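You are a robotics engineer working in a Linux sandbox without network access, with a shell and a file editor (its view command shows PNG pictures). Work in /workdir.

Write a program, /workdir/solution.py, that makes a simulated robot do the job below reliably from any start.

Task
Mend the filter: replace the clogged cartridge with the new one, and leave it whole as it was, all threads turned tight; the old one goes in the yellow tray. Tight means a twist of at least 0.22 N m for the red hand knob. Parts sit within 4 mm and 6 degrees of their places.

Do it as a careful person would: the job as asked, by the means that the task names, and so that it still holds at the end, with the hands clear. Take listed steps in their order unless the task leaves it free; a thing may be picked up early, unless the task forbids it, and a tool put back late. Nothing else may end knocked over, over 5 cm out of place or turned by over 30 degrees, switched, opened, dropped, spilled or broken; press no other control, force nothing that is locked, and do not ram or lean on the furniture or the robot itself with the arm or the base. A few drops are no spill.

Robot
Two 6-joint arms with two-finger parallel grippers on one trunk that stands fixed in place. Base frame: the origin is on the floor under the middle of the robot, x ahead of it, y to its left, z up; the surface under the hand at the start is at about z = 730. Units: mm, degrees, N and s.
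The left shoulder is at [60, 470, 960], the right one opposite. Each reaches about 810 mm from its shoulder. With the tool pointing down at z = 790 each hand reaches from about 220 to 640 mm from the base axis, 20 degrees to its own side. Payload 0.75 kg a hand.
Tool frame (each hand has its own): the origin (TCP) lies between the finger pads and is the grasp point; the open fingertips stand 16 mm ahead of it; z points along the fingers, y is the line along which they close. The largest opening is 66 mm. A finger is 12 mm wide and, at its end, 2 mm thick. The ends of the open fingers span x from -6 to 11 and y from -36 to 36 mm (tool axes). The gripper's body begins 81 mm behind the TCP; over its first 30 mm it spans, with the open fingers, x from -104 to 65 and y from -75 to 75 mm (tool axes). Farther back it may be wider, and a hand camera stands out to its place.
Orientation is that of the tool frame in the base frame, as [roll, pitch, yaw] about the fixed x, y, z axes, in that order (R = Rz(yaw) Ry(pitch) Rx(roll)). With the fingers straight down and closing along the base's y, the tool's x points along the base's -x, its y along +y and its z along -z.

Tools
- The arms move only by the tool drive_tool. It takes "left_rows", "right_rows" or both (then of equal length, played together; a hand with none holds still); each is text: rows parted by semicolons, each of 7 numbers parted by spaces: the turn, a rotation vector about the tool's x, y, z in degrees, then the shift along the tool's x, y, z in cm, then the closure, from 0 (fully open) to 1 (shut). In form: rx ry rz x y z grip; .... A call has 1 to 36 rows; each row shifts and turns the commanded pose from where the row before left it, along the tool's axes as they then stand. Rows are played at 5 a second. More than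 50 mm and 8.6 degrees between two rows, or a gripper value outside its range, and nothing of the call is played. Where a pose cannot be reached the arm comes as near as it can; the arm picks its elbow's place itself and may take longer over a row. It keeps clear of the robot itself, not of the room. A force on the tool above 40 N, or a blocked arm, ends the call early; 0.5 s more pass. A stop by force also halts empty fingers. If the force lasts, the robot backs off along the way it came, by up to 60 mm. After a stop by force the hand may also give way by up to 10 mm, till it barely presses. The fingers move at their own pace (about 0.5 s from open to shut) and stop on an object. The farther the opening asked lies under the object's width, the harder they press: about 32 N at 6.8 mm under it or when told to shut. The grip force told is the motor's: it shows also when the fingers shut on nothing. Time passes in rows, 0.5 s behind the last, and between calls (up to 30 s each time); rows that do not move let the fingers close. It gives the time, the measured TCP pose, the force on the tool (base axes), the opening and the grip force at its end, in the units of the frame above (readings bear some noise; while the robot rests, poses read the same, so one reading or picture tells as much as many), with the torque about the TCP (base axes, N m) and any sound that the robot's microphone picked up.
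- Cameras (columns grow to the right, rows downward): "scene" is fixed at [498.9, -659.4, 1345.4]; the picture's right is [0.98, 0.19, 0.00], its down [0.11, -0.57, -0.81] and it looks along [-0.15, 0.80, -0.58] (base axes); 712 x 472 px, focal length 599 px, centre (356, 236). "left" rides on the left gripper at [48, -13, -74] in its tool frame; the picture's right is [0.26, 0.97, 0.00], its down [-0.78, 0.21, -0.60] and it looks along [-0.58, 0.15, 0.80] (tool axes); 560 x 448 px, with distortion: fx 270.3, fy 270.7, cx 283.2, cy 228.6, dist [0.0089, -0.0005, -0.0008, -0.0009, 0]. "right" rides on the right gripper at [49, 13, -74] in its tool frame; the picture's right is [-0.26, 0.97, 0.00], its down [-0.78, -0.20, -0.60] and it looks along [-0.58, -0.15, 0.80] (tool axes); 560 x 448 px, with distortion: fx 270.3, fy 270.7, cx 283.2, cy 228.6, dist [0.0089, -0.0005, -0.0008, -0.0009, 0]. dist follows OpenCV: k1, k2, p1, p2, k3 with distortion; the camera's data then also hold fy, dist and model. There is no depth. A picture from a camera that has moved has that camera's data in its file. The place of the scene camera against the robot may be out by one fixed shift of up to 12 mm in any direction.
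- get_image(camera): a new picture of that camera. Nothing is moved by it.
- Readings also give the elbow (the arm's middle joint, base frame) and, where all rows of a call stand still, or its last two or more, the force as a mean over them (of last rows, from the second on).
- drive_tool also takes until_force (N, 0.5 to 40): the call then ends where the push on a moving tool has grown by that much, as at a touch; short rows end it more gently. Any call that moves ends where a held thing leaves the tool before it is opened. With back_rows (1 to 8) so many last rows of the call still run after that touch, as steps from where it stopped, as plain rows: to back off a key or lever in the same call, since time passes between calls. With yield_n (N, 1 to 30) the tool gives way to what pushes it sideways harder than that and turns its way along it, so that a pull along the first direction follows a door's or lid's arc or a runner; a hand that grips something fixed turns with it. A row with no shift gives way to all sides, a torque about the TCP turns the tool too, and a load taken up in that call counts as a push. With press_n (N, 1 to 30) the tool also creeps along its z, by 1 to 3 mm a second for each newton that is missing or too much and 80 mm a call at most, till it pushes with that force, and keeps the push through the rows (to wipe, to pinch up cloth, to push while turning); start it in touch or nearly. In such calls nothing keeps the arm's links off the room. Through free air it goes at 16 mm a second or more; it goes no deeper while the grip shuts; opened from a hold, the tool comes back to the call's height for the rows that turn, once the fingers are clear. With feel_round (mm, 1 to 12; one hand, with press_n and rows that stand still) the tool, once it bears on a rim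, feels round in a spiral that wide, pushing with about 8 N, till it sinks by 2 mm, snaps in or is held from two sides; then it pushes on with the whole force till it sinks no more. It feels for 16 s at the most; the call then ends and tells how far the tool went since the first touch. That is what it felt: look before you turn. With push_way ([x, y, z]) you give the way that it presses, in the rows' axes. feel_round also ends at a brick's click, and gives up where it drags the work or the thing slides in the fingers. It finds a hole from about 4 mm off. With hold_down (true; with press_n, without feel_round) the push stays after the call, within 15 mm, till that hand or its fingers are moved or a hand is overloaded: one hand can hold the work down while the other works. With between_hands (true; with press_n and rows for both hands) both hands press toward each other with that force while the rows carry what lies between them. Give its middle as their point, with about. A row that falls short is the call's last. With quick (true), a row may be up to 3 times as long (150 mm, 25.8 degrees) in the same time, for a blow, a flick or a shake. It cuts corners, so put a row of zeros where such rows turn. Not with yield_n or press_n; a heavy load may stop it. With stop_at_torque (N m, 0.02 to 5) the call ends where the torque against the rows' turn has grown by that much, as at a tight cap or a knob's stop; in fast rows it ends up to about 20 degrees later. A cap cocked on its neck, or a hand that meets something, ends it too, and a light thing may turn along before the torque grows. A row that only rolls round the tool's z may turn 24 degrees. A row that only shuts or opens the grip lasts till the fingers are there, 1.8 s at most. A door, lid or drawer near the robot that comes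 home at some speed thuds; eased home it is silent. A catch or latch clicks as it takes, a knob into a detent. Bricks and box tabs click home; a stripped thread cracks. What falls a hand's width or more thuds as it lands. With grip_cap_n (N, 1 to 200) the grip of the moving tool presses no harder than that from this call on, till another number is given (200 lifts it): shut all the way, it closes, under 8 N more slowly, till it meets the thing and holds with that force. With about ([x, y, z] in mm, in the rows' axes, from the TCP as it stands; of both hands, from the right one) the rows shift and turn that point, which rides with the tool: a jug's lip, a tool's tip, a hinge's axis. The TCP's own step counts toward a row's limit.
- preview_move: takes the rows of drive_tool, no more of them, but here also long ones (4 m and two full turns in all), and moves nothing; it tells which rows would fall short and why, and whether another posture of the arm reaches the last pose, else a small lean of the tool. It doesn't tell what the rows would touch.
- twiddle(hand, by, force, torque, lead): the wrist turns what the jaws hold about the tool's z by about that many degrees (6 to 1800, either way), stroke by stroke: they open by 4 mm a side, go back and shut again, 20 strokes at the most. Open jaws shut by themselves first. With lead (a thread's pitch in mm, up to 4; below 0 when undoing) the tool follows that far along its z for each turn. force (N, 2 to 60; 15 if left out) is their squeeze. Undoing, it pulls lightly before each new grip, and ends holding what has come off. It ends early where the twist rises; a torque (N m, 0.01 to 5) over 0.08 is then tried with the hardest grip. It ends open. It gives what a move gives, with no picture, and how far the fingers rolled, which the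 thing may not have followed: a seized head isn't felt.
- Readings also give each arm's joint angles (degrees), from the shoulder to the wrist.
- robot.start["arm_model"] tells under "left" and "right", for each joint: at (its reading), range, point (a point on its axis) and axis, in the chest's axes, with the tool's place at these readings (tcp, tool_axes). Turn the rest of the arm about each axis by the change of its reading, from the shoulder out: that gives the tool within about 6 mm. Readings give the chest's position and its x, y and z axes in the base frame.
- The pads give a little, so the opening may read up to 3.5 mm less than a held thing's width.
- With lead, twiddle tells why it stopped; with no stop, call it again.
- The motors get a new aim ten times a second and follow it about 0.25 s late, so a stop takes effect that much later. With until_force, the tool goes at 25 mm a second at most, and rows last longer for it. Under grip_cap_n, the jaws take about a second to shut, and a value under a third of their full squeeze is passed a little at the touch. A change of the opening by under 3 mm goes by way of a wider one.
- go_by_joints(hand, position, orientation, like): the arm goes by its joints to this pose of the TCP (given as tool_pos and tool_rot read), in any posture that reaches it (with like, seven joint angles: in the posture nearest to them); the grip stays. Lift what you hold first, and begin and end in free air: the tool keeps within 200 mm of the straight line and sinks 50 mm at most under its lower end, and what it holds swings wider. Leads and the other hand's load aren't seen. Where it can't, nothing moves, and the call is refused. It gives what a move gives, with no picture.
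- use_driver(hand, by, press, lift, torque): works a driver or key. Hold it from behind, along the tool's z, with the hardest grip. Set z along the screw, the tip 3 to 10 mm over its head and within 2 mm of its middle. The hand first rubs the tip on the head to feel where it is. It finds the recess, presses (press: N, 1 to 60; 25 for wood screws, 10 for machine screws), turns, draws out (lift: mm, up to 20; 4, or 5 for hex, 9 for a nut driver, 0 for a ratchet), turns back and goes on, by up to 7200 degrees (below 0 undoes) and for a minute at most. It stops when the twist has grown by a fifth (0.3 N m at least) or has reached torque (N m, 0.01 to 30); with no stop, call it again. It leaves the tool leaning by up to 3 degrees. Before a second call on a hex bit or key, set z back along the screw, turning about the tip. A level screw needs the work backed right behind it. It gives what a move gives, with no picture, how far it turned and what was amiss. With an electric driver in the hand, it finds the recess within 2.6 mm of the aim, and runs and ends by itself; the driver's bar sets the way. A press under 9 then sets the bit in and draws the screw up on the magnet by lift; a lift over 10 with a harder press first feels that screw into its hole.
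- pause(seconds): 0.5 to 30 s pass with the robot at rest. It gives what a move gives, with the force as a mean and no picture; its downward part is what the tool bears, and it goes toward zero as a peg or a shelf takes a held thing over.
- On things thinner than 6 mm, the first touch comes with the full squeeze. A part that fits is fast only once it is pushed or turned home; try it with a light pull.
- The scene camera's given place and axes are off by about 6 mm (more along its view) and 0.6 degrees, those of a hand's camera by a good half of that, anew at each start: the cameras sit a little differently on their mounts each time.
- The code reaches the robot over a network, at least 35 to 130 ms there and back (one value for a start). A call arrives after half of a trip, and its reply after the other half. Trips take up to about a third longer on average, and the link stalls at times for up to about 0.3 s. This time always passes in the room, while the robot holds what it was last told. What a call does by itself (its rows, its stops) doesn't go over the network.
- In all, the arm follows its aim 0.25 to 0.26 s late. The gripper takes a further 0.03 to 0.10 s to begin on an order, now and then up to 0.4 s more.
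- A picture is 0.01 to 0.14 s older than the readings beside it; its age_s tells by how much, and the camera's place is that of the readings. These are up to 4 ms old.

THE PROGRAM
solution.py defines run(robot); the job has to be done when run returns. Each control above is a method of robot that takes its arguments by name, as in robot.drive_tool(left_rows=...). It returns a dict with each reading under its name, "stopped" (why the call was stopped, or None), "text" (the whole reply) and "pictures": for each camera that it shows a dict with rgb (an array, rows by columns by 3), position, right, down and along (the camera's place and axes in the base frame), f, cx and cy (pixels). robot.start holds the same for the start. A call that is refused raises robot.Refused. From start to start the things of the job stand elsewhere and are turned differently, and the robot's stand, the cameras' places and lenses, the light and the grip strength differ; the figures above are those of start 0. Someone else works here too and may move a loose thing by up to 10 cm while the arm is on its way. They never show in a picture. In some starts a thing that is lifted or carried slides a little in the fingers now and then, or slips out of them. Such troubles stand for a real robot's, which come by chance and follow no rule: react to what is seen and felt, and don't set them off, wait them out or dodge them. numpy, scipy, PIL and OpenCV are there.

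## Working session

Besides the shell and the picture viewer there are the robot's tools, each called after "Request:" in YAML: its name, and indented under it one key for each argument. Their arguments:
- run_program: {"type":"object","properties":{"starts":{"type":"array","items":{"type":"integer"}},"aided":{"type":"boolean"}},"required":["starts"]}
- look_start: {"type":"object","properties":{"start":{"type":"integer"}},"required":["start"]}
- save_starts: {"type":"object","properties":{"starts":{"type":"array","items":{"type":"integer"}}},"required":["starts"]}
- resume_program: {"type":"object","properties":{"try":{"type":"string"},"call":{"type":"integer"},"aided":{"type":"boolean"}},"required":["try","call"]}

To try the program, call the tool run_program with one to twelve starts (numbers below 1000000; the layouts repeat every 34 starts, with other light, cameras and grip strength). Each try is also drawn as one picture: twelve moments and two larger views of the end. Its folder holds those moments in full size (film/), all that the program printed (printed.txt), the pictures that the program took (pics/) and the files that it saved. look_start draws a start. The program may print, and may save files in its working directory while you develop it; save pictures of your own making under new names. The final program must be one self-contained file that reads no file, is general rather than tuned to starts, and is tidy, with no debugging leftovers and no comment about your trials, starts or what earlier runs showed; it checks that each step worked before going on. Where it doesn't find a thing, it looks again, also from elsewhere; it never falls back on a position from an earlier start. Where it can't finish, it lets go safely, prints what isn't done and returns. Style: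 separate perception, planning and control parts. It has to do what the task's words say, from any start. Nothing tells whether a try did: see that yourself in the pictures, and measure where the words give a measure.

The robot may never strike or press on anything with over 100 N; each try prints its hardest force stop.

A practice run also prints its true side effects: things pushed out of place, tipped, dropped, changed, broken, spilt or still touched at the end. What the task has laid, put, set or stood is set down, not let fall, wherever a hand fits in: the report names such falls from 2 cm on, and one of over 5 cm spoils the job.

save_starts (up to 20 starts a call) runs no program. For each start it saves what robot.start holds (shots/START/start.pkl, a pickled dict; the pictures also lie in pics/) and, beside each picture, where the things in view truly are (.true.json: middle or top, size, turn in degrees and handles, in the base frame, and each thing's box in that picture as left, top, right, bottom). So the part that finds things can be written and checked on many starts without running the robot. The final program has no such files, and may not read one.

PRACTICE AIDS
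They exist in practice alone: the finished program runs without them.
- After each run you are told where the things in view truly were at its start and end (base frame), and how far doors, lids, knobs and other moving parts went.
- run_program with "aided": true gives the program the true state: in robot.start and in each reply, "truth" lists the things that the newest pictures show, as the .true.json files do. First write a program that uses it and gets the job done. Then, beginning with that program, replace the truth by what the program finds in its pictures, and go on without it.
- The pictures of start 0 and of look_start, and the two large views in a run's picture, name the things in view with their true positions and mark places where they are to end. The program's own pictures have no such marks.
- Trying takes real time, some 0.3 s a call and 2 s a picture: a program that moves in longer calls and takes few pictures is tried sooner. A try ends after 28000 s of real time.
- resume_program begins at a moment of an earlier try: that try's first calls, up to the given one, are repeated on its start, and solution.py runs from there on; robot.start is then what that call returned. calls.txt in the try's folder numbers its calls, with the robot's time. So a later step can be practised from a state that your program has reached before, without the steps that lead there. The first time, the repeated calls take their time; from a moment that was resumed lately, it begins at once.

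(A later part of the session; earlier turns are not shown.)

```bash
cd /workdir && cat src/g_job.py
```

```text
# ======================================================================================
# Control: the job
# ======================================================================================

STAND_EDGE = vec(185, 0, 860)           # the upper front edge of the robot's base plate, base frame
PARKING = vec(300, 420, 1030)           # of the left hand, base frame
THREAD_LENGTH, LEAD_IN = 8.0, 3.0
PULL = 15.0                             # a lift that pulls with about as many N at what stays put
BEAR_DOWN = 2.0                         # a push that keeps the knob from lifting the pot as it runs down
TIGHT, TIGHT_ENOUGH = 0.30, 0.25        # the twist aimed at, and the least that is accepted
STROKE_START, STROKE_END = 150.0, 165.0
RETRIES = 4
SURVEY = [vec(x, y, BOARD_Z) for y in (-220, -380, -60, 100, 260, 400) for x in (-80, 110)]
SEEK = [np.zeros(3)] * 2 + [level(angle) for angle in (0, 120, 240, 60, 180, 300)]


class Job:
    """The steps of the repair. The near arm works at the pot; the other one passes cartridges on."""

    def __init__(self, robot):
        self.robot, self.scene = robot, Scene()
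        self.arms = [Arm(robot, side, self.scene) for side in ("left", "right")]
        self.near, self.parked = None, []
        self.handled = None                 # the part that was last reached for

    # ---- looking ---------------------------------------------------------------------

    def find_kit(self):
        data = self.robot.start["pictures"]
        for shift in (vec(-30, 0, 30), vec(0, 40, 0), vec(0, -80, 0)):
            pictures = self.locate_hands(data)
            if all(picture.located for picture in pictures):
                break
            for arm in self.arms:
                arm.move(arm.pose.shifted(shift))
            data = {name: self.robot.get_image(camera=name)["pictures"][name] for name in ("left", "right", "scene")}
        else:
            raise Trouble("the kit's board is not to be seen")
        origin = self.arms[0].kit.p - np.mean([arm.error[3:] for arm in self.arms], axis=0) * (1, 1, 0)
        for arm in self.arms:
            arm.kit, arm.error = Pose(origin), arm.error + np.r_[0, 0, 0, origin - arm.kit.p]
        self.scene.stand = STAND_EDGE - origin
        self.near = min(self.arms, key=lambda arm: norm(to_shoulder(arm, self.scene.pot.p)) + 20 * (arm.side == "left"))
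        self.scene.find_tray(pictures[0])
        self.search(self.scene.new, pictures[1])

    def locate_hands(self, data):
        pictures = [arm.camera.prepare(data[arm.side], arm.width) for arm in self.arms]
        origin = locate_kit(pictures + [Picture(data["scene"])])
        for arm in self.arms:
            arm.place_kit(Pose(origin))
        return [arm.look(data[arm.side]) for arm in self.arms]

    def view(self, target, unlike=None):
        """A picture of a point from above, by the empty hand that has it easiest; or None."""
        plans = {arm: plan_view(self.scene, arm, target, unlike) for arm in self.arms if arm.part is None}
        able = [arm for arm, plan in plans.items() if plan]
        if not able:
            return None
        arm = min(able, key=lambda arm: plans[arm].cost + 15 * (arm in self.parked))
        self.use(arm)
        arm.travel(plans[arm].pose)
        return arm.look()

    def search(self, part, picture):
        """Finds a part that may be anywhere: in this picture or in others, from where it was last outward."""
        scene = self.scene
        last = part.middle if part.pose else SURVEY[0]
        on_stud = part.pose and scene.over_stud(part.pose)
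        below = scene.on_stud(part.seat + part.grip).p if on_stud else vec(*last[:2], BOARD_Z)
        targets = [below, *sorted([*SURVEY, scene.on_stud(STUD_TOP).p], key=lambda target: norm((target - last)[:2]))]
        for picture in filter(None, chain([picture], map(self.view, targets))):
            if part.fitted and scene.find(picture, part):
                return
            guesses = scene.sightings(picture, part)
            for _ in range(2):
                second = guesses and self.view(part.middle_at(guesses[0]), picture.camera.p)
                if not second:
                    break
                further = scene.sightings(second, part)
                if scene.confirm(picture, second, part, guesses + further):
                    return
                picture, guesses = second, further
        raise Trouble(f"the {part.name} is not to be seen")

    def locate(self, part, picture):
        """Finds a part; tells whether the picture showed it where it was expected."""
        expected = self.scene.find(picture, part)
        if not expected:
            self.search(part, picture)
        return expected

    # ---- handling --------------------------------------------------------------------

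    def park(self, arm):
        if arm not in self.parked:
            place = arm.kit.inverse()(PARKING * (1, 1 if arm.side == "left" else -1, 1))
            arm.travel(with_roll(arm, Pose(place, UPSIDE_DOWN), arm.joints[ROLL]))
            self.parked.append(arm)

    def use(self, arm):
        """Clears the bench for this arm."""
        self.park(self.arms[arm is self.arms[0]])
        self.parked = [other for other in self.parked if other is not arm]

    def pick(self, arm, part, plan):
        """Grips a part; tells whether it was still where the plan has it."""
        self.use(arm)
        self.handled = part
        arm.open(plan.opening)
        expected = part.pose
        arm.travel(raised(plan.pose, hover_height(part, part.upright)))
        if not self.locate(part, arm.look()):
            return False
        if norm(part.pose.p - expected.p) > 15 or angle_between(part.pose.axis, expected.axis) > 15:
            return False
        arm.descend(aligned(plan.pose, plan.hold, grasp_place(self.scene, arm, part), part.step), 12)
        self.scene.follow(arm.look(), part)
        self.close_on(arm, part, plan.hold)
        return True

    def close_on(self, arm, part, hold):
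        goal = aligned(arm.pose, hold, grasp_place(self.scene, arm, part), part.step)
        if norm((goal.p - arm.pose.p) * (1, 1, 0.5)) > 12:
            raise Trouble(f"the fingers did not get round the {part.name}")
        arm.settle(goal, across=1.5 if part.fitted else 2)
        if not arm.grip(part):
            raise Trouble(f"the fingers missed the {part.name}")

    def hover(self, arm, place):
        """Brings the held part over a place; gives the picture from there."""
        rise = hover_height(arm.part)
        reach = partial(plan_reach, self.scene, arm, arm.part, place, arm.hold, rise)
        plan = reach() or reach(narrow=True)
        if plan is None:
            raise Trouble(f"the place for the {arm.part.name} is out of reach")
        arm.travel(raised(plan.pose, rise))
        return arm.look()

    def set_down(self, arm, place):
        """Puts the part that hovers over a place down on it; gives the picture after letting go."""
        part = arm.part
        arm.descend(aligned(arm.pose, arm.hold, place).shifted(-5 * EZ), 9, free=False)
        if arm.held_pose.p[2] > place.p[2] + 3:
            arm.lift(-min(arm.held_pose.p[2] - place.p[2] + 4, 10), free=False)
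        if arm.held_pose.p[2] > place.p[2] + 10:
            raise Trouble(f"something is in the way of the {part.name}")
        self.release(arm)
        part.pose = Pose((*part.pose.p[:2], place.p[2]), part.pose.R)
        picture = arm.look()
        self.locate(part, picture)
        if place.axis[2] > 0.9 and not part.upright:
            raise Trouble(f"the {part.name} does not stand where it was put")
        return picture

    def put(self, arm, place):
        if place is None:
            raise Trouble(f"there is no free place for the {arm.part.name}")
        self.hover(arm, place)
        self.set_down(arm, place)

    def stand_aside(self, arm, takers=(), spared=()):
        """Stands the held part on a free place, from which the takers can grasp it too."""
        part = arm.part
        users = [(arm, [arm.hold])] + [(taker, [hold_for(part)]) for taker in takers]
        self.put(arm, free_spot(self.scene, part, users, spared) or free_spot(self.scene, part, users[:1]))

    def release(self, arm):
        """Opens the fingers and lifts them off the part."""
        height = hover_height(arm.part, arm.held_pose.axis[2] > 0.9) + 3 if arm.part else 40
        arm.open(opening_to_let_go(self.scene, arm) if arm.part else FULL_OPENING)
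        arm.move(within_reach(arm, raised(arm.pose, height)))

    def lift_off(self, arm):
        """Lifts the held part clear of what it stands on, or of the stud."""
        part = arm.part
        on_stud = norm((part.middle_at(arm.held_pose) - self.scene.pot.p)[:2]) < POT_BODY[0] + 5
        height = self.scene.on_stud(OVER_STUD).p[2] - arm.held_pose.p[2] if on_stud else 30
        goal = arm.pose.shifted(max(height, 0) * EZ)
        arm.move(goal, 14, free=not on_stud)
        if arm.pose.p[2] < goal.p[2] - 8:
            arm.move(goal.shifted(8 * EZ))
        if arm.pose.p[2] < goal.p[2] - 10:
            raise Trouble(f"the {part.name} does not come up")
        part.fitted = False

    def pass_on(self, part, taker):
        """Takes a loose part one step toward standing upright where the taker can grasp it."""
        arm = next((arm for arm in self.arms if arm.part is part), None)
        if arm is None:
            plans = {arm: plan_any_grasp(self.scene, arm, part) for arm in self.arms}
            if not any(plans.values()):
                raise Trouble(f"the {part.name} is out of reach")
            arm = min(filter(plans.get, self.arms), key=lambda arm: plans[arm].cost)
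            if not self.pick(arm, part, plans[arm]):
                return
            self.lift_off(arm)
        turned = part.end_for_end(arm.hold)
        other_end = part is self.scene.old and turned.axis[2] < arm.hold.axis[2]    # the old one may stand on either
        place = None if other_end else better_rest(self.scene, arm, taker)
        if place is None and part.reversible:
            arm.hold = turned
            place = better_rest(self.scene, arm, taker)
        self.put(arm, place)

    def fetch(self, part, arm):
        """Ends with the part lifted in this arm's fingers, held so that it can be fitted."""
        for _ in range(12):
            if arm.part is part and angle_between(arm.hold.axis, hold_for(part).axis) < 12:
                return
            plan = None if any(other.part is part for other in self.arms) else plan_grasp(self.scene, arm, part)
            if plan is None and part.fitted:
                raise Trouble(f"the {part.name} is out of reach")
            if plan is None:
                self.pass_on(part, arm)
            elif self.pick(arm, part, plan):
                if part.fitted and part is self.scene.knob:
                    self.unscrew(arm)
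                self.lift_off(arm)
        raise Trouble(f"the {part.name} could not be picked up")

    # ---- the stud --------------------------------------------------------------------

    def bring_over_stud(self, arm):
        part, scene = arm.part, self.scene
        for _ in range(3):
            over = slanted(scene, arm, part, scene.on_stud(OVER_STUD), part.bore)
            seat = Pose(scene.on_stud(part.seat).p, over.R)
            plan = plan_reach(scene, arm, part, seat, arm.hold, OVER_STUD - part.seat)
            if plan is None:
                raise Trouble("the stud is out of reach")
            pose = with_roll(arm, plan.pose, STROKE_END) if part is scene.knob else plan.pose
            arm.travel(aligned(pose, arm.hold, over))
            scene.find_pot(arm.look())
            if norm(scene.on_stud(OVER_STUD).p - over.p) < 10:
                return
        raise Trouble("the pot does not stay in its place")

    def thread_on(self, arm, offset, across, depth):
        """Lowers the held part to `depth` under the stud's tip, aiming off by `offset`; gives how far it has sunk."""
        part, scene = arm.part, self.scene
        entry = (STUD_TOP - part.bore) * EZ

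        def ready(stud):
            place = slanted(scene, arm, part, stud.shifted(entry + offset), part.bore)
            return arm.above(aligned(arm.pose, arm.hold, place), 5)

        if abs(arm.held_pose.p[2] - BOARD_Z - entry[2] - 5) > 3:
            arm.move(ready(scene.on_stud(0)), 12)
        arm.settle(ready(scene.find_stud(arm.look())), arm.hold(part.bore * EZ), across)
        arm.lift(BOARD_Z + entry[2] - depth - arm.held_pose.p[2], free=False)
        return BOARD_Z + entry[2] - arm.held_pose.p[2]

    def draw_off(self, arm):
        """Lifts the held part just over the stud's tip."""
        arm.lift(BOARD_Z + STUD_TOP - arm.part.bore + 5 - arm.held_pose.p[2])

    def fit(self, part):
        """Puts the cartridge or the hood over the stud and down on its seat."""
        arm, scene = self.near, self.scene
        if part.fitted and not part.fallen and abs(scene.rise(part)) < 3:
            return
        self.fetch(part, arm)
        self.bring_over_stud(arm)
        for offset in SEEK:
            if self.thread_on(arm, 3 * offset, across=1.2, depth=15) > 6:
                break
            self.draw_off(arm)
        else:
            raise Trouble(f"the {part.name} does not go over the stud")
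        for lean in (0, 2, -2):
            seat = scene.on_stud(part.seat - 4)
            arm.move(aligned(arm.pose, arm.hold, Pose(seat.p, turn(lean * arm.pose.R[:, 1]))), 10, free=False)
            if scene.rise(part, arm.held_pose) < 4:
                break
            arm.lift(10)
            arm.look()
        else:
            raise Trouble(f"the {part.name} does not go down on its seat")
        part.fitted = True
        self.release(arm)
        picture = arm.look()
        if not scene.find(picture, part) or not part.fitted or abs(scene.rise(part)) > 3:
            raise Trouble(f"the {part.name} does not sit right")
        scene.find_stud(picture)

    # ---- the knob's thread -----------------------------------------------------------

    def regrip(self, arm, roll):
        """Lets go of the knob on its stud, turns the hand to about this roll and grips again.

        Gives the twist that the empty hand reads after that turn: the friction of its joint.
        """
        knob = self.scene.knob
        hold = hold_for(knob)
        arm.open(52)
        arm.roll_to(arm.solve(aligned(with_roll(arm, arm.pose, roll), hold, knob.pose, knob.step))[0][ROLL])
        friction = arm.twist
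        if not self.scene.find(arm.look(), knob) or not knob.fitted:
            raise Trouble("the knob is not to be seen on its stud")
        self.close_on(arm, knob, hold)
        return friction

    def comes_free(self, arm):
        """Pulls lightly at the knob."""
        before = self.scene.rise(arm.part, arm.held_pose)
        arm.lift(PULL, free=False)
        if self.scene.rise(arm.part, arm.held_pose) > min(before, THREAD_LENGTH) + PULL / 3:
            return True
        arm.ease_off()
        return False

    def unscrew(self, arm):
        knob = self.scene.knob
        for _ in range(14):
            if arm.joints[ROLL] > 0:
                self.regrip(arm, -STROKE_START)
            arm.roll_to(STROKE_END)
            if self.scene.rise(knob, arm.held_pose) > THREAD_LENGTH - 3 and self.comes_free(arm):
                return
        raise Trouble("the knob does not come off")

    def start_thread(self, arm):
        """Sets the held knob on the stud and gives it its first turn."""
        self.bring_over_stud(arm)
        least = 0
        for offset in SEEK:
            sunk = self.thread_on(arm, 1.8 * offset, across=0.7, depth=8)
            least = min(least, sunk)
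            if least + 1.3 < sunk < LEAD_IN + 2.5:
                arm.roll_to(-STROKE_END, grip=LIGHT_GRIP)
                if not self.comes_free(arm):
                    arm.part.fitted = True
                    return
            self.draw_off(arm)
            arm.roll_to(STROKE_END)
        self.lift_off(arm)
        self.stand_aside(arm)
        raise Trouble("the knob does not take the thread")

    def tighten(self, arm, friction):
        """Turns the seated knob on in small steps; tells whether it has become tight."""
        twists = [0.0]
        while len(twists) < 25 and arm.aim[ROLL] > 2 - FULL_ROLL:
            arm.roll_to(arm.aim[ROLL] - 2)
            twists.append(arm.twist - friction)
            if np.mean(twists[-2:]) > TIGHT or (len(twists) > 4 and max(twists) < 0.12):
                break
        means = np.convolve(twists, np.full(3, 1 / 3))
        return np.mean(twists[-2:]) > TIGHT or (len(twists) == 25 and means.max() > TIGHT_ENOUGH)

    def run_down(self, arm):
        """Turns the knob down its thread, stroke by stroke, and then tight."""
        frictions, rises = [], []
        for _ in range(16):
            frictions.append(-self.regrip(arm, STROKE_START))
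            rises.append(self.scene.rise(self.scene.knob))
            if len(rises) > 3 and rises[-1] > max(3, rises[-4] - 1):
                self.unscrew(arm)
                self.lift_off(arm)
                raise Trouble("the knob does not run down its thread")
            arm.lift(-BEAR_DOWN, free=False)
            if arm.roll_to(-STROKE_END, 23 if rises[-1] > 2.3 else 5, grip=LIGHT_GRIP, stop_at_torque=0.1):
                arm.ease_off()
            elif rises[-1] < 3 and self.tighten(arm, np.clip(np.mean(frictions), 0, 0.15)):
                return
        raise Trouble("the knob does not get tight")

    # ---- the steps -------------------------------------------------------------------

    def stand_up_new(self):
        """Stands a toppled new cartridge up while the mat is still clear, if it can be reached now."""
        new = self.scene.new
        for _ in range(5):
            if any(arm.part is new or (not new.upright and plan_any_grasp(self.scene, arm, new)) for arm in self.arms):
                self.pass_on(new, self.near)

    def spare_places(self, part):
        """The places that have to stay free when this part is put aside."""
        scene, spared = self.scene, []
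        if part is not scene.old and (self.near is not self.arms[0] or not plan_grasp(scene, self.near, scene.new)):
            users = [(arm, [hold_for(scene.old)]) for arm in self.arms]
            spared.append((scene.old, free_spot(scene, scene.old, users)))
        if part is scene.knob:
            users = [(self.near, [hold_for(scene.hood)])]
            spared.append((scene.hood, free_spot(scene, scene.hood, users, spared)))
        return spared

    def take_off(self, part, takers=()):
        if part.fitted or part.fallen or self.near.part is part:
            self.fetch(part, self.near)
            self.stand_aside(self.near, takers, self.spare_places(part))

    def discard_old(self):
        old, scene, left = self.scene.old, self.scene, self.arms[0]
        if self.near is not left and (old.fitted or self.near.part is old):
            self.take_off(old, [left])
        again, old.fallen = old.fallen and plan_any_grasp(scene, left, old), False
        if again or left.part is old or not in_tray(old.middle, scene.tray, 15):
            self.fetch(old, left)
            for _ in range(3):
                place = Pose((*scene.tray.p[:2], TRAY_FLOOR))
                scene.find_tray(self.hover(left, place))
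                if in_tray(place.p, scene.tray, old.radius + 15):
                    break
            scene.find_tray(self.set_down(left, place))
        if not in_tray(old.middle, scene.tray, 15):
            raise Trouble("the old cartridge is not in the tray")

    def screw_on_knob(self):
        arm, scene, knob = self.near, self.scene, self.scene.knob
        if knob.fitted:
            plan = plan_grasp(scene, arm, knob)
            if plan is None or not self.pick(arm, knob, plan):
                raise Trouble("the knob could not be gripped")
            if self.comes_free(arm):
                self.lift_off(arm)
        if not knob.fitted:
            self.fetch(knob, arm)
            self.start_thread(arm)
        self.run_down(arm)
        self.release(arm)
        if not scene.find(arm.look(), knob) or not knob.fitted or scene.rise(knob) > 3:
            raise Trouble("the knob does not sit on the hood")

    def clear_hands(self):
        """Ends with both hands far from the things, if it can be with one camera on the filter."""
        if not self.view(self.scene.on_stud(STUD_TOP).p):
            for arm in self.arms:
                self.park(arm)

    def steps(self):
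        scene = self.scene
        return [
            ("find the kit", self.find_kit),
            ("stand up the new cartridge", self.stand_up_new),
            ("take off the knob", lambda: self.take_off(scene.knob)),
            ("take off the hood", lambda: self.take_off(scene.hood)),
            ("put the old cartridge in the tray", self.discard_old),
            ("fit the new cartridge", lambda: self.fit(scene.new)),
            ("fit the hood", lambda: self.fit(scene.hood)),
            ("screw on the knob", self.screw_on_knob),
            ("clear the hands", self.clear_hands),
        ]

    # ---- when a step fails -----------------------------------------------------------

    def come_clear(self):
        """Ends all pushing, and lifts the hands, with any loose part in them, clear of the things."""
        for arm in self.arms:
            if arm not in self.parked:
                arm.ease_off()
                if arm.part and not arm.part.fitted:
                    self.lift_off(arm)
                else:
                    self.release(arm)

    def recover(self):
        """Gets ready to try a step again."""
        if self.near is None:
            return
        self.come_clear()
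        for arm in [arm for arm in self.arms if arm not in self.parked][:1]:
            picture = arm.look()
            self.scene.find_pot(picture)
            if self.handled and arm.part is None:
                self.locate(self.handled, picture)

    def give_up(self):
        """Stands down what is held and clears the hands, as far as that works."""
        actions = [self.come_clear]
        actions += [lambda arm=arm: arm.part and self.stand_aside(arm) for arm in self.arms]
        actions += [lambda arm=arm: arm.part and self.lower_and_let_go(arm) for arm in self.arms]
        for action in [*actions, self.clear_hands] if self.near else []:
            attempt(self.robot, "letting go", action)

    def lower_and_let_go(self, arm):
        """Lowers the held part on whatever is under it and lets go."""
        arm.move(arm.pose.shifted((BENCH_Z - arm.held_pose.p[2]) * EZ), 5, until_force=12)
        self.release(arm)


def attempt(robot, name, *actions):
    """Does the actions one after another; tells whether they all worked."""
    try:
        for action in actions:
            action()
    except (Trouble, robot.Refused) as trouble:
        print(f"{name}: {trouble}")
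        return False
    return True


def run(robot):
    job = Job(robot)
    steps = job.steps()
    for index, (name, step) in enumerate(steps):
        if not (attempt(robot, name, step) or any(attempt(robot, name, job.recover, step) for _ in range(RETRIES))):
            job.give_up()
            print("Not done:", "; ".join(name for name, _ in steps[index:]))
            return
    print("The filter is mended and the old cartridge is in the tray.")
```

```bash
cd /workdir && cat dev/tr.sh dev/sm.sh dev/v.py dev/vl.py dev/pm.py dev/mk.sh; ls runs | tail -30; dev/tr.sh 038_start363 0 30
```

```text
#!/bin/bash
# tr.sh run lo hi [width]: compact trace
awk -v a=$2 -v b=$3 '$1>=a && $1<=b' /workdir/runs/$1/trace.txt | sed 's/dq\[[^]]*\] err\[[^]]*\]//; s/ q\[[^]]*\]//; s/pot\[[^]]*\] y[-0-9.]* T([^)]*)//; s/  */ /g; s/\.0\b//g; s/ t[0-9.]* r/ r/; s/ Tz[-0-9.]*//' | grep -v "checkpoint\|== hover\|== come_clear\|== fetch" | cut -c1-${4:-150}
#!/bin/bash
# short trace: sm.sh run lo hi
awk -v a=${2:-0} -v b=${3:-9999} '$1>=a && $1<=b' /workdir/runs/$1/trace.txt | grep -E "== (pick|put|search|fit|take_off|disc|screw_on|stand_up)|sightings|confirm|find |!!!|DROP|Error|Traceback" | cut -c1-${4:-140}
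import sys; __name__='x'
exec(open('/workdir/dev/vl.py').read())
C={}; ims=[]
for a in sys.argv[3:]:
    r,n,*pl=a.split(':'); C[r]=C.get(r) or looks(r); l=C[r][int(n)]; ims.append(overlay(l,float(sys.argv[2]),bool(pl)))
show(ims,int(sys.argv[1]))
"""view logged looks with the model drawn in: vl.py run cols scale n1 n2 ..."""
exec(open('/workdir/dev/lib.py').read())
def P_(d): return d and Pose(d['p'],d['R'])
def looks(run): return {l['n']:l for l in loadlog(run)[1] if l['n'] or l['side']=='left'}
def pic_of(l,hold=True):
    cam=HandCamera(P_(l['mount'])); cam.gain=l['gain']; cam.finger_count=999
    p=cam.prepare(l['data'],l['width']); p.camera=P_(l['tool'])@cam.mount; sc=Scene(); sc.pot=P_(l['pot'])
    for part in sc.parts: part.pose=P_(l['parts'][part.name])
    held=next((q for q in sc.parts if q.name==l['part']),None)
    if held: held.pose=P_(l['tool'])@P_(l['hold'])
    return p,sc,cam,held
def overlay(l,S=1,plain=False,box=None):
    p,sc,cam,held=pic_of(l); eye=p.camera.p
    e=board_edges(eye)+pot_edges(sc.pot.inverse()(eye)).placed(sc.pot); vis=lambda pts: p.project(pts[p.camera.inverse()(pts)[:,2]>10])
    parts=[q.edges(q.pose.inverse()(eye)).placed(q.pose).points for q in sc.parts if q.pose is not None]
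    return draw(p,[] if plain else [vis(e.points),vis(np.vstack(parts))],S=S,text=f"{l['n']} {l['side']} {l['part']}",box=box)
if __name__=='__main__':
    L=looks(sys.argv[1]); show([overlay(L[abs(int(n))],float(sys.argv[3]),n.startswith('-')) for n in sys.argv[4:]],int(sys.argv[2]))
import sys,cv2,numpy as np,glob
run,cols,scale=sys.argv[1],int(sys.argv[2]),float(sys.argv[3]); ims=[]
for n in sys.argv[4:]:
    f=glob.glob(f'/workdir/runs/{run}/pics/{int(n):03d}_*.png')[0]; im=cv2.resize(cv2.imread(f),None,fx=scale,fy=scale,interpolation=cv2.INTER_AREA)
    cv2.putText(im,n,(4,18),0,0.6,(0,255,255),2); ims.append(im)
while len(ims)%cols: ims.append(0*ims[0])
cv2.imwrite('/tmp/m.png',np.vstack([np.hstack(ims[i:i+cols]) for i in range(0,len(ims),cols)]))
#!/bin/bash
cd /workdir; if [ $1 = e4.py ]; then cat src/*.py dev/rec.py dev/e4.py; else cat src/*.py dev/rec.py dev/e4.py dev/$1; fi > solution.py; python3 -m py_compile solution.py
031_start270
032_start306
032_start307
032_start310
032_start313
032_start314
032_start315
032_start316
032_start319
032_start327
032_start333
032_start338
032_start339
033_start310
034_start310
035_start310
036_start310
037_start310
038_start310
038_start341
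038_start342
038_start344
038_start347
038_start348
038_start351
038_start352
038_start356
038_start357
038_start363
038_start367
0 == find_kit
0 look l 1 b174/224 pl58/63 pot[-0.3 0. ] y-0 
0 look r 1 b211/233 pl38/38 pot[-0.4 0. ] y0 
0 tray True [ 0. 245. 742.] y0 
0 == search new cartridge 
0 sightings new cartridge [ 70. -284. 777.]t2 [ 70. -284. 777.]t2 [ 66. -282. 785.]t0 
1 l r12 p[-173.9 370.4 1034.4] F[ 1.5 -0.1 1.7] w66 tilt[ 1.2 -0.8] 
2 r r11 p[ -70.5 -336.9 956.8] F[-1.9 -0.6 -2.5] w66 tilt[17.4 10.5] 
3 look r 1 b82/93 pl34/34 pot[-0.3 -0.1] y-0 
3 sightings new cartridge [ 64. -282. 784.]t0 [ 64. -282. 784.]t0 [ 64. -282. 784.]t0 
3 confirm new cartridge True [ 65.2 -281.5 782.7] tilt0 
3 == stand_up_new
3 == take_off knob
3 == pick left knob 
4 r r11 p[-173.7 -471. 1032.3] F[-0.9 0. 0. ] w66 tilt[0.8 0.6] 
5 l r19 p[ 0.3 -2.8 909. ] F[ 5.8 -6. -1.7] w66 tilt[ 1.8 -1.2] 
6 look l 1 b77/77 pl8/14 pot[-0.3 -0.1] y-0 
6 follow knob True [ -1. -0.9 881.3] tilt0 
7 l r8 p[ -5.1 -2.1 890. ] F[-8.9 8.5 -1.2] w66 tilt[ 4.4 -3.9] 
8 look l 0 b0/66 pl0/19 pot[-0.3 -0.1] y-0 
8 follow knob False False 
9 l r4 p[ -0.2 -5.2 888. ] F[-0.5 0.5 1. ] w66 tilt[ 4.8 -4.7] 
10 l r4 p[ 1.4 -5.2 887.6] F[ 1.2 -2. -0.5] w66 tilt[ 4.7 -5. ] 
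11 l r4 p[ 0.5 -2.6 884.9] F[ 0.9 -1.6 -0.4] w66 tilt[ 4.8 -4.6] 
12 l r4 p[ -1.3 -0.9 885. ] F[ 6. -7.2 -0.6] w66 tilt[ 4.4 -4.3] 
13 l r4 p[ -0.6 -1.1 890.9] F[ 1. 0.2 -1.2] w66 tilt[ 4.5 -5. ] 
14 l r3 p[ -1.4 -1.9 891.1] F[-4.6 4.5 -0.6] w38.2 tilt[ 4.5 -4.8] 
14 == unscrew left
14 == regrip left -150
15 l r2 p[ -1.4 -2.5 893.1] F[-6.5 6. -1.9] w52.2 tilt[ 4.5 -4.8] 
16 l r8 p[ -1.1 -1.3 892.5] F[ 6.4 -5.6 1.6] w52.2 tilt[ 4.6 -4.8] 
17 look l 0 b20/51 pl6/13 pot[-0.3 -0.1] y-0 
17 follow knob True [ 2.2 -4.7 900.1] tilt3 
18 l r4 p[ 1.6 -5.1 905. ] F[-1.5 2.5 -2.6] w52.2 tilt[ 7. -6.4] 
19 l r4 p[ 2.5 -3.8 909.2] F[ 5.1 -5.8 0.5] w52.2 tilt[ 7.2 -7.1] 
20 l r3 p[ 2.6 -3.3 909. ] F[ 6.1 -4.7 0. ] w37.2 tilt[ 7.3 -7. ] 
21 l r15 p[ 4.9 -5.6 910.9] F[ 9.3 -9.4 0.9] w35.5 held[ 6.7 -6.1 890. ][-5.9 3.4] 
21 == comes_free left
22 l r6 p[ 4.4 -5.2 910.9] F[ 9.3 -9.6 -12.2] w35.5 held[ 6.1 -5.7 890. ][-5.7 3.3] 
22 == lift_off left
23 l r3 p[ 4.6 -5.4 911.8] F[ -4.2 5.1 -11.7] w35.5 held[ 6.1 -5.8 890.8][-5.2 3.2] 
23 == stand_aside left 
23 == put left [ 30. 130. 742.]
24 l r16 p[ 25. 130.1 911.9] F[-2.6 2.7 -1.5] w25.2 tilt[ 1.1 -3.9] stopped in row 10 (left hand): the held thing left the tool; the commanded pose is
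24 !!! take off the knob: the knob slipped out of the fingers
24 == recover
25 l r1 p[ 24.1 130.5 919.1] F[ 7.9 -5.6 0.5] w25.2 tilt[ 1.8 -4.4] 
26 l r2 p[ 24.8 131.3 918.9] F[ 4.8 -1.7 1.4] w66 tilt[ 2.1 -4.2] 
27 l r7 p[ 24.2 130.2 976.9] F[ 6. -4. 1.6] w66 tilt[ 3.4 -5.4] 
28 look l 1 b121/165 pl0/34 pot[-0.3 -0.1] y-0 
28 find_pot False [ -0.3 -0.1 742. ] y-0 
28 follow knob False False 
28 find knob False [ 24.4 130.9 903. ] tilt1 y-60 
28 == search knob 
28 sightings knob 
29 l r8 p[ 38.5 143.7 981.3] F[-2.5 1.1 -1.8] w66 tilt[ 10.6 -17.2] 
30 look l 1 b152/191 pl0/62 pot[-0.3 -0.1] y-0 
30 sightings knob 
```

```bash
cd /workdir && python3 dev/v.py 3 0.9 038_start363:6 038_start363:8 038_start363:17 038_start363:6:p 038_start363:8:p 038_start363:17:p; awk '$1<=8' runs/038_start363/trace.txt | cut -c1-260
```

```text
0 == find_kit
0   look l 1 b174/224 pl58/63 dq[ 0.  -1.8  2.5  1.2 -4.6 -0.4] err[ -0.1  -0.1  -0.1 -26.5 -12.4  -0.9] pot[-0.3  0. ] y-0.0  
0   look r 1 b211/233 pl38/38 dq[ 0.7 -0.5  0.8 -1.2 -0.8  2.7] err[  0.   -0.1   0.  -19.3  -8.9  -0.2] pot[-0.4  0. ] y0.0  
0   tray True [  0. 245. 742.] y0 
0 == search new cartridge 
0   sightings new cartridge [  70. -284.  777.]t2 [  70. -284.  777.]t2 [  66. -282.  785.]t0 
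1 l t7.4 r12 p[-173.9  370.4 1034.4] q[ 10.6 -20.  114.2  -0.7  88.5  39.6] F[ 1.5 -0.1  1.7] Tz-0.00 w66.0 tilt[ 1.2 -0.8]  
2 r t10.2 r11 p[ -70.5 -336.9  956.8] q[ 26.9  -3.4 116.6   3.   46.7   0.6] F[-1.9 -0.6 -2.5] Tz0.00 w66.0 tilt[17.4 10.5]  
3   look r 1 b82/93 pl34/34 dq[ 0.7 -0.4  0.7 -1.2 -0.7  2.8] err[-0.1 -0.1 -0.2  3.1  1.9  1.2] pot[-0.3 -0.1] y-0.0  
3   sightings new cartridge [  64. -282.  784.]t0 [  64. -282.  784.]t0 [  64. -282.  784.]t0 
3   confirm new cartridge True [  65.2 -281.5  782.7] tilt0 
3 checkpoint find the kit
3 == stand_up_new
3 checkpoint stand up the new cartridge
3 == take_off knob
3 == fetch knob left
3 == pick left knob 
4 r t16.1 r11 p[-173.7 -471.  1032.3] q[ 10.2 -22.2 117.5   1.8  84.5   1. ] F[-0.9  0.   0. ] Tz0.02 w66.0 tilt[0.8 0.6]  
5 l t20.6 r19 p[  0.3  -2.8 909. ] q[ 45.4  61.8  17.7  -1.6 102.5   9.4] F[ 5.8 -6.  -1.7] Tz0.03 w66.0 tilt[ 1.8 -1.2]  
6   look l 1 b77/77 pl8/14 dq[ 0.2 -2.8  3.7  1.2 -5.1 -0.2] err[-2.2 -2.9  0.4 -2.3 -1.4  5.4] pot[-0.3 -0.1] y-0.0  
6   follow knob True [ -1.   -0.9 881.3] tilt0 
7 l t23.0 r8 p[ -5.1  -2.1 890. ] q[45.4 57.5 31.7 -1.  92.8  9.3] F[-8.9  8.5 -1.2] Tz0.02 w66.0 tilt[ 4.4 -3.9]  
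8   look l 0 b0/66 pl0/19 dq[ 0.2 -2.8  3.7  1.2 -5.1 -0.2] err[-2.2 -2.9  0.4 -2.3 -1.4  5.4] pot[-0.3 -0.1] y-0.0  
8   follow knob False False 
```

View /tmp/m.png

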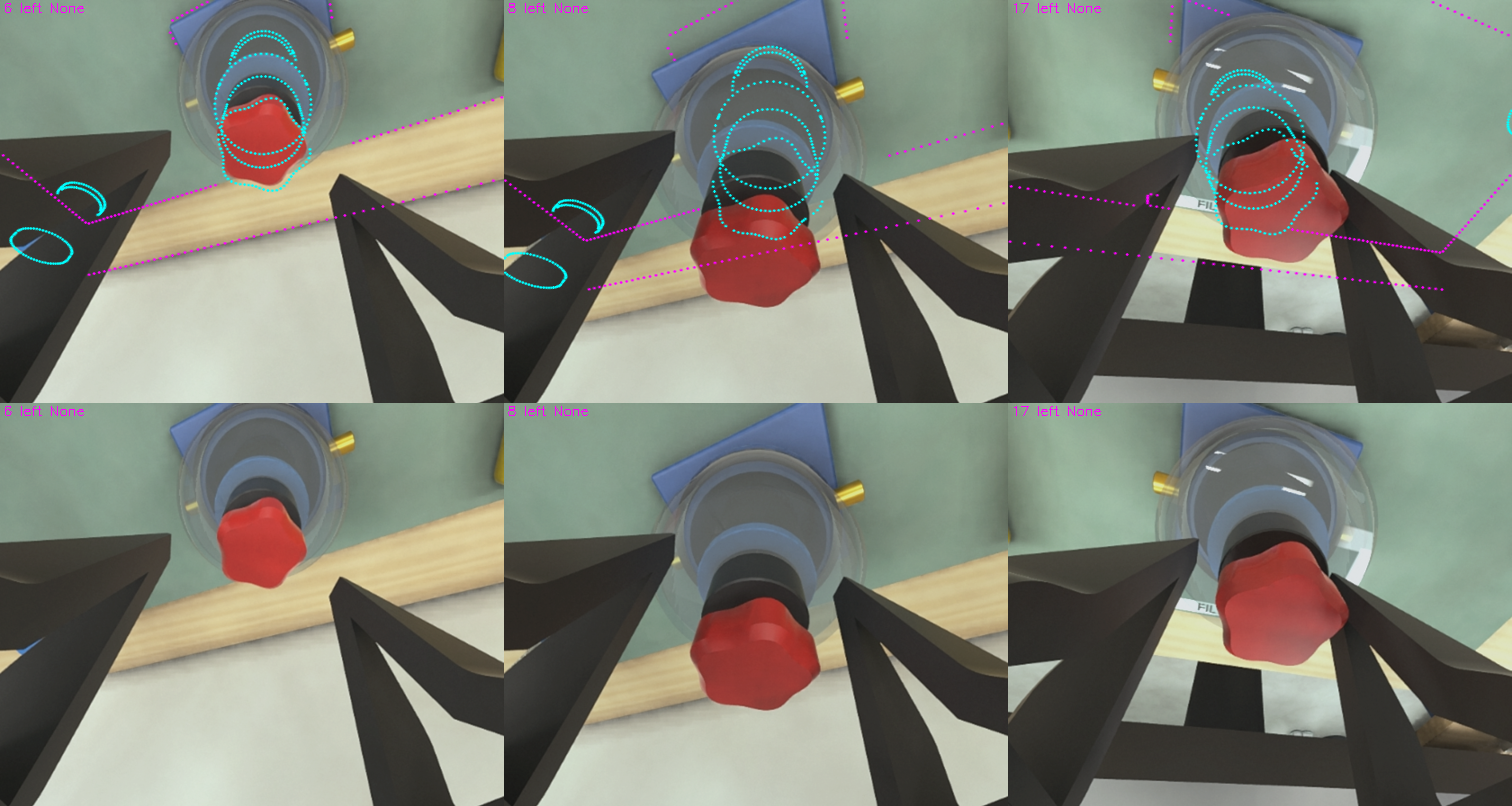

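```bash
cd /workdir && cat dev/lib.py dev/rec.py | head -150; sed -n 1,40p runs/038_start363/calls.txt | cut -c1-250; ls runs/038_start363
```

```text
import glob,pickle,sys
for _f in sorted(glob.glob('/workdir/src/*.py')): exec(open(_f).read())
np.set_printoptions(precision=2, suppress=True, linewidth=220)
def loadlog(run): return pickle.load(open(sorted(glob.glob(f'/workdir/runs/{run}*/log.pkl'),key=len)[0],'rb'))
def rpose(o,h): return Pose(o[h+'_tool_pos'],Rotation.from_euler('xyz',o[h+'_tool_rot'],degrees=True).as_matrix())
def show(ims,cols=2,out='/tmp/m.png'):
    h=max(i.shape[0] for i in ims); w=max(i.shape[1] for i in ims)
    W=np.zeros((h*((len(ims)+cols-1)//cols),w*cols,3),np.uint8)
    for k,i in enumerate(ims): W[(k//cols)*h:(k//cols)*h+i.shape[0],(k%cols)*w:(k%cols)*w+i.shape[1]]=i
    cv2.imwrite(out,W[...,::-1])
def draw(pic,pix=(),S=2,box=None,text='',cols=((255,0,255),(0,255,255),(255,255,0),(0,255,0))):
    x0,y0,x1,y1=box or (0,0,*pic.size.astype(int))
    im=cv2.resize(np.clip(pic.rgb,0,255).astype(np.uint8)[y0:y1,x0:x1],None,fx=S,fy=S,interpolation=cv2.INTER_CUBIC)
    for u,col in zip(pix,cols):
        for p in np.reshape(u,(-1,2))-[x0,y0]:
            if abs(p).max()<3000: cv2.circle(im,(int((p[0]+.5)*S*16-8),int((p[1]+.5)*S*16-8)),12,col,-1,cv2.LINE_AA,4)
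    cv2.putText(im,text,(3,12),0,.45,(255,0,255))
    return im
def joints_trace(log,h,lo=0,hi=999):
    st=log[0][2]; K=Kinematics(st,h); c=rpose(st,h); qp=K.rest; up=K.rest; out=[]
    for i,(n,k,o) in enumerate(log):
        if n!='drive_tool' or h+'_rows' not in k: continue
        for r in k[h+'_rows'].split(';'):
            r=np.array(r.split(),float); c=c@Pose(r[3:6]*10,turn(r[:3]))
        q,_=K.inverse(rpose(o,h),np.array(o[h+'_joint angles'])[K.joints]); u,_=K.inverse(c,q)
        pose,ax,pt=K._chain(q); tau=np.cross(ax,pose.p-pt)@np.array(o[h+'_force'])/1000+ax@np.array(o[h+'_torque'])
        if lo<=i<=hi: out.append((i,u-up,q-qp,u-q,tau,q))
        qp,up=q,u
    return out

# ---------------- development wrapper ----------------
import pickle, time, traceback, io
np.set_printoptions(precision=1, suppress=True, linewidth=220)
TRUE = {"old cartridge": "clogged cartridge", "new cartridge": "new cartridge", "hood": "filter hood", "knob": "red hand knob", "pot": "dust filter pot", "tray": "yellow tray"}
class Rec:
    def __init__(s, robot, first=0):
        s._r=robot; s.start=robot.start; s.Refused=robot.Refused; s.log=[('start',{},robot.start)]; s.truth={}; s.first=first; s.out=open('trace.txt','w'); s.looks=[]; s.P=None; s.last=robot.start
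        s._t(robot.start)
    def _t(s,o):
        for t in o.get('truth',[]) or []:
            if 'centre' in t: s.truth[t['name']]=t
        if 'filter kit board' in s.truth: s.P=vec(*s.truth['filter kit board']['centre'][:2],0)+(10,0,0)
    def __getattr__(s,n):
        if n.startswith('__'): raise AttributeError(n)
        f=getattr(s._r,n)
        def g(**k):
            o=f(**k); s.log.append((n,k,o)); s._t(o)
            if n!='get_image': s.last=o
            return o
        return g
    @property
    def n(s): return s.first+len(s.log)-1
    def say(s,*a): print(s.n,*a,file=s.out,flush=True)
    def tr(s,name):
        t=s.truth.get(TRUE.get(name))
        return f"T({' '.join('%d'%round(v) for v in vec(*t['centre'])-s.P)} y{t['yaw']:.0f} t{t['tilt']})" if t and s.P is not None else ''
    def save(s):
        slim=[(n,k,{a:({c:{x:y for x,y in d.items() if x!='rgb'} for c,d in b.items()} if a=='pictures' and b and n!='start' else b) for a,b in o.items()}) for n,k,o in s.log]
        pickle.dump((slim,s.looks),open('log.pkl','wb'))
REC=None
def plain(x):
    return {'p':x.p,'R':x.R} if isinstance(x,Pose) else x
def extra(o):
    return ' | '.join(l for l in o['text'].split('\n') if not l.startswith(('t:','left_','right_','chest','left joints allow','right joints allow')))
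def wrap(cls,name,before=None,after=None):
    f=getattr(cls,name)
    def g(self,*a,**k):
        if before: before(self,*a,**k)
        try: r=f(self,*a,**k)
        except Trouble as e:
            if cls is Arm and name=='_play': after(self,None,*a,**k)
            raise
        if after: after(self,r,*a,**k)
        return r
    setattr(cls,name,g)
def _after_play(a,r,steps,**k):
    p=a.pose; o=REC.last
    REC.say(f"{a.side[0]} t{o['t']:.1f} r{len(steps)} p{p.p} q{a.joints} F{a.force} Tz{a.torque@p.axis:.2f} w{a.width}", (f"held{a.held_pose.p}{np.degrees(a.held_pose.axis[:2])}" if a.part else f"tilt{np.degrees(p.axis[:2])}"), {x:y for x,y in k.items() if x!='grip_cap_n'} or '', extra(o))
wrap(Arm,'_play',after=_after_play)
def _after_look(a,pic,data=None):
    REC.looks.append(dict(n=REC.n,side=a.side,data=data or REC.log[-1][2]['pictures'][a.side],tool=plain(a.pose),read=plain(a.read),mount=plain(a.camera.mount),gain=a.camera.gain,width=a.width,part=a.part and a.part.name,hold=plain(a.hold),pot=plain(a.scene.pot),parts={p.name:plain(p.pose) for p in a.scene.parts},truth=dict(REC.truth),P=REC.P,located=pic.located))
    REC.say(f"  look {a.side[0]} {int(pic.located)} b{pic.board.count}/{pic.board.tried} pl{pic.plate.count}/{pic.plate.tried} dq{a.offsets} err{a.error} pot{a.scene.pot.p[:2]} y{bearing(a.scene.pot.R[:,0]):.1f} {REC.tr('pot')}",
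            f"hold{a.hold(a.hold.inverse().p*EZ)} lean{np.degrees(np.arctan2(a.hold.axis[0],-a.hold.axis[2])):.1f},{np.degrees(a.hold.axis[1]):.1f} mid{a.held_pose(a.part.height/2*EZ)} {REC.tr(a.part.name)}" if a.part else '')
wrap(Arm,'look',after=_after_look)
wrap(HandCamera,'measure_hold',after=lambda s,r,*a: r is None and REC.say('  hold not seen'))
wrap(Scene,'follow',after=lambda s,r,pic,part,*a,**k: REC.say(f"  follow {part.name} {r}", r and f"{part.middle} tilt{angle_between(part.pose.axis,EZ):.0f}", REC.tr(part.name)))
wrap(Scene,'find',after=lambda s,r,pic,part,*a,**k: None if REC.quiet else REC.say(f"  find {part.name} {r}", part.pose is not None and f"{part.middle} tilt{angle_between(part.pose.axis,EZ):.0f} y{bearing(part.pose.R[:,0]):.0f}", REC.tr(part.name)))
wrap(Scene,'follow',after=lambda s,r,*a,**k: setattr(REC,'quiet',r))
wrap(Scene,'sightings',after=lambda s,r,pic,part: REC.say(f'  sightings {part.name}',*[f'{part.middle_at(p).round()}t{angle_between(p.axis,EZ):.0f}' for p in r[:3]],REC.tr(part.name)))
wrap(Scene,'confirm',after=lambda s,r,a,b,part,g: REC.say(f'  confirm {part.name} {r}',r and f'{part.middle} tilt{angle_between(part.pose.axis,EZ):.0f}',REC.tr(part.name)))
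0 and wrap(Scene,'find',after=lambda s,r,pic,part,*a,**k: REC.say(f"  find {part.name} {r}", part.pose is not None and f"{part.middle} tilt{angle_between(part.pose.axis,EZ):.0f} y{bearing(part.pose.R[:,0]):.0f}", REC.tr(part.name)))
wrap(Scene,'find_stud',after=lambda s,r,pic: s.hood.fitted and REC.say(f'  stud {r.p} play {s.stud_play}'))
wrap(Scene,'find_pot',after=lambda s,r,pic: REC.say(f'  find_pot {r} {s.pot.p} y{bearing(s.pot.R[:,0]):.1f}',REC.tr('pot')))
wrap(Scene,'find_tray',after=lambda s,r,pic: REC.say(f"  tray {r} {s.tray.p} y{bearing(s.tray.R[:,0]):.0f}", REC.tr('tray')))
for _n in [n for n,f in vars(Job).items() if callable(f) and not n.startswith('_') and n not in ('view','locate','park','steps','use','to_shoulder','close_on','locate_hands','spare_places','release')]:
    wrap(Job,_n,before=lambda s,*a,_n=_n,**k: REC.say('==',_n,*[getattr(x,'name',getattr(x,'side',x.p if isinstance(x,Pose) else x if isinstance(x,(int,float)) else '')) for x in a]))
class _P(pickle.Pickler):
    def persistent_id(s,o):
        if o is REC: return 'robot'
        if isinstance(o,type) and globals().get(o.__name__) is o and o.__module__!='scipy.spatial.transform._rotation': return 'cls:'+o.__name__
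class _U(pickle.Unpickler):
    def persistent_load(s,i): return REC if i=='robot' else globals()[i[4:]]
def checkpoint(job,tag):
    _P(open(f'ck_{REC.n}.pkl','wb')).dump(job); REC.say('checkpoint',tag)
def restore(robot,path):
    global REC
    REC=Rec(robot,int(path.rsplit('_',1)[1][:-4])); job=_U(open(path,'rb')).load()
    fresh=Job(robot) if 0 else Scene()
    for a,b in zip(job.scene.parts,fresh.parts): a.drums,a.head,a.width=b.drums,b.head,b.width
    for k,v in vars(fresh).items(): vars(job.scene).setdefault(k,v)
    if REC.P is None: REC.P=job.arms[0].kit.p.round(-1)
    return job
def begin(robot):
    global REC
    REC=Rec(robot); return Job(REC)
def do_steps(job,first=0,last=99):
    for name,step in job.steps()[first:last]:
        step(); checkpoint(job,name)
1 7.4 s drive_tool
2 10.2 s drive_tool
3 10.3 s get_image
4 16.1 s drive_tool
5 20.6 s drive_tool
6 20.7 s get_image
7 23.0 s drive_tool
8 23.1 s get_image
9 24.5 s drive_tool
10 25.9 s drive_tool
11 27.3 s drive_tool
12 28.7 s drive_tool
13 30.2 s drive_tool
14 31.6 s drive_tool
15 33.2 s drive_tool
16 35.5 s drive_tool
17 35.6 s get_image
18 37.1 s drive_tool
19 38.6 s drive_tool
20 40.0 s drive_tool
21 43.5 s drive_tool
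22 45.3 s drive_tool
23 46.5 s drive_tool
24 49.5 s drive_tool
25 50.5 s drive_tool
26 52.9 s drive_tool
27 54.9 s drive_tool
28 55.0 s get_image
29 60.4 s drive_tool
30 60.5 s get_image
31 69.5 s drive_tool
32 69.6 s get_image
33 73.3 s drive_tool
34 73.4 s get_image
35 76.2 s drive_tool
36 76.2 s get_image
37 82.0 s drive_tool
38 82.0 s get_image
39 85.0 s drive_tool
40 85.0 s get_image
calls.txt
ck_129.pkl
ck_164.pkl
ck_166.pkl
ck_168.pkl
ck_24.pkl
ck_3.pkl
ck_59.pkl
ck_94.pkl
film
film.png
log.pkl
pics
printed.txt
solution.py
trace.txt
```

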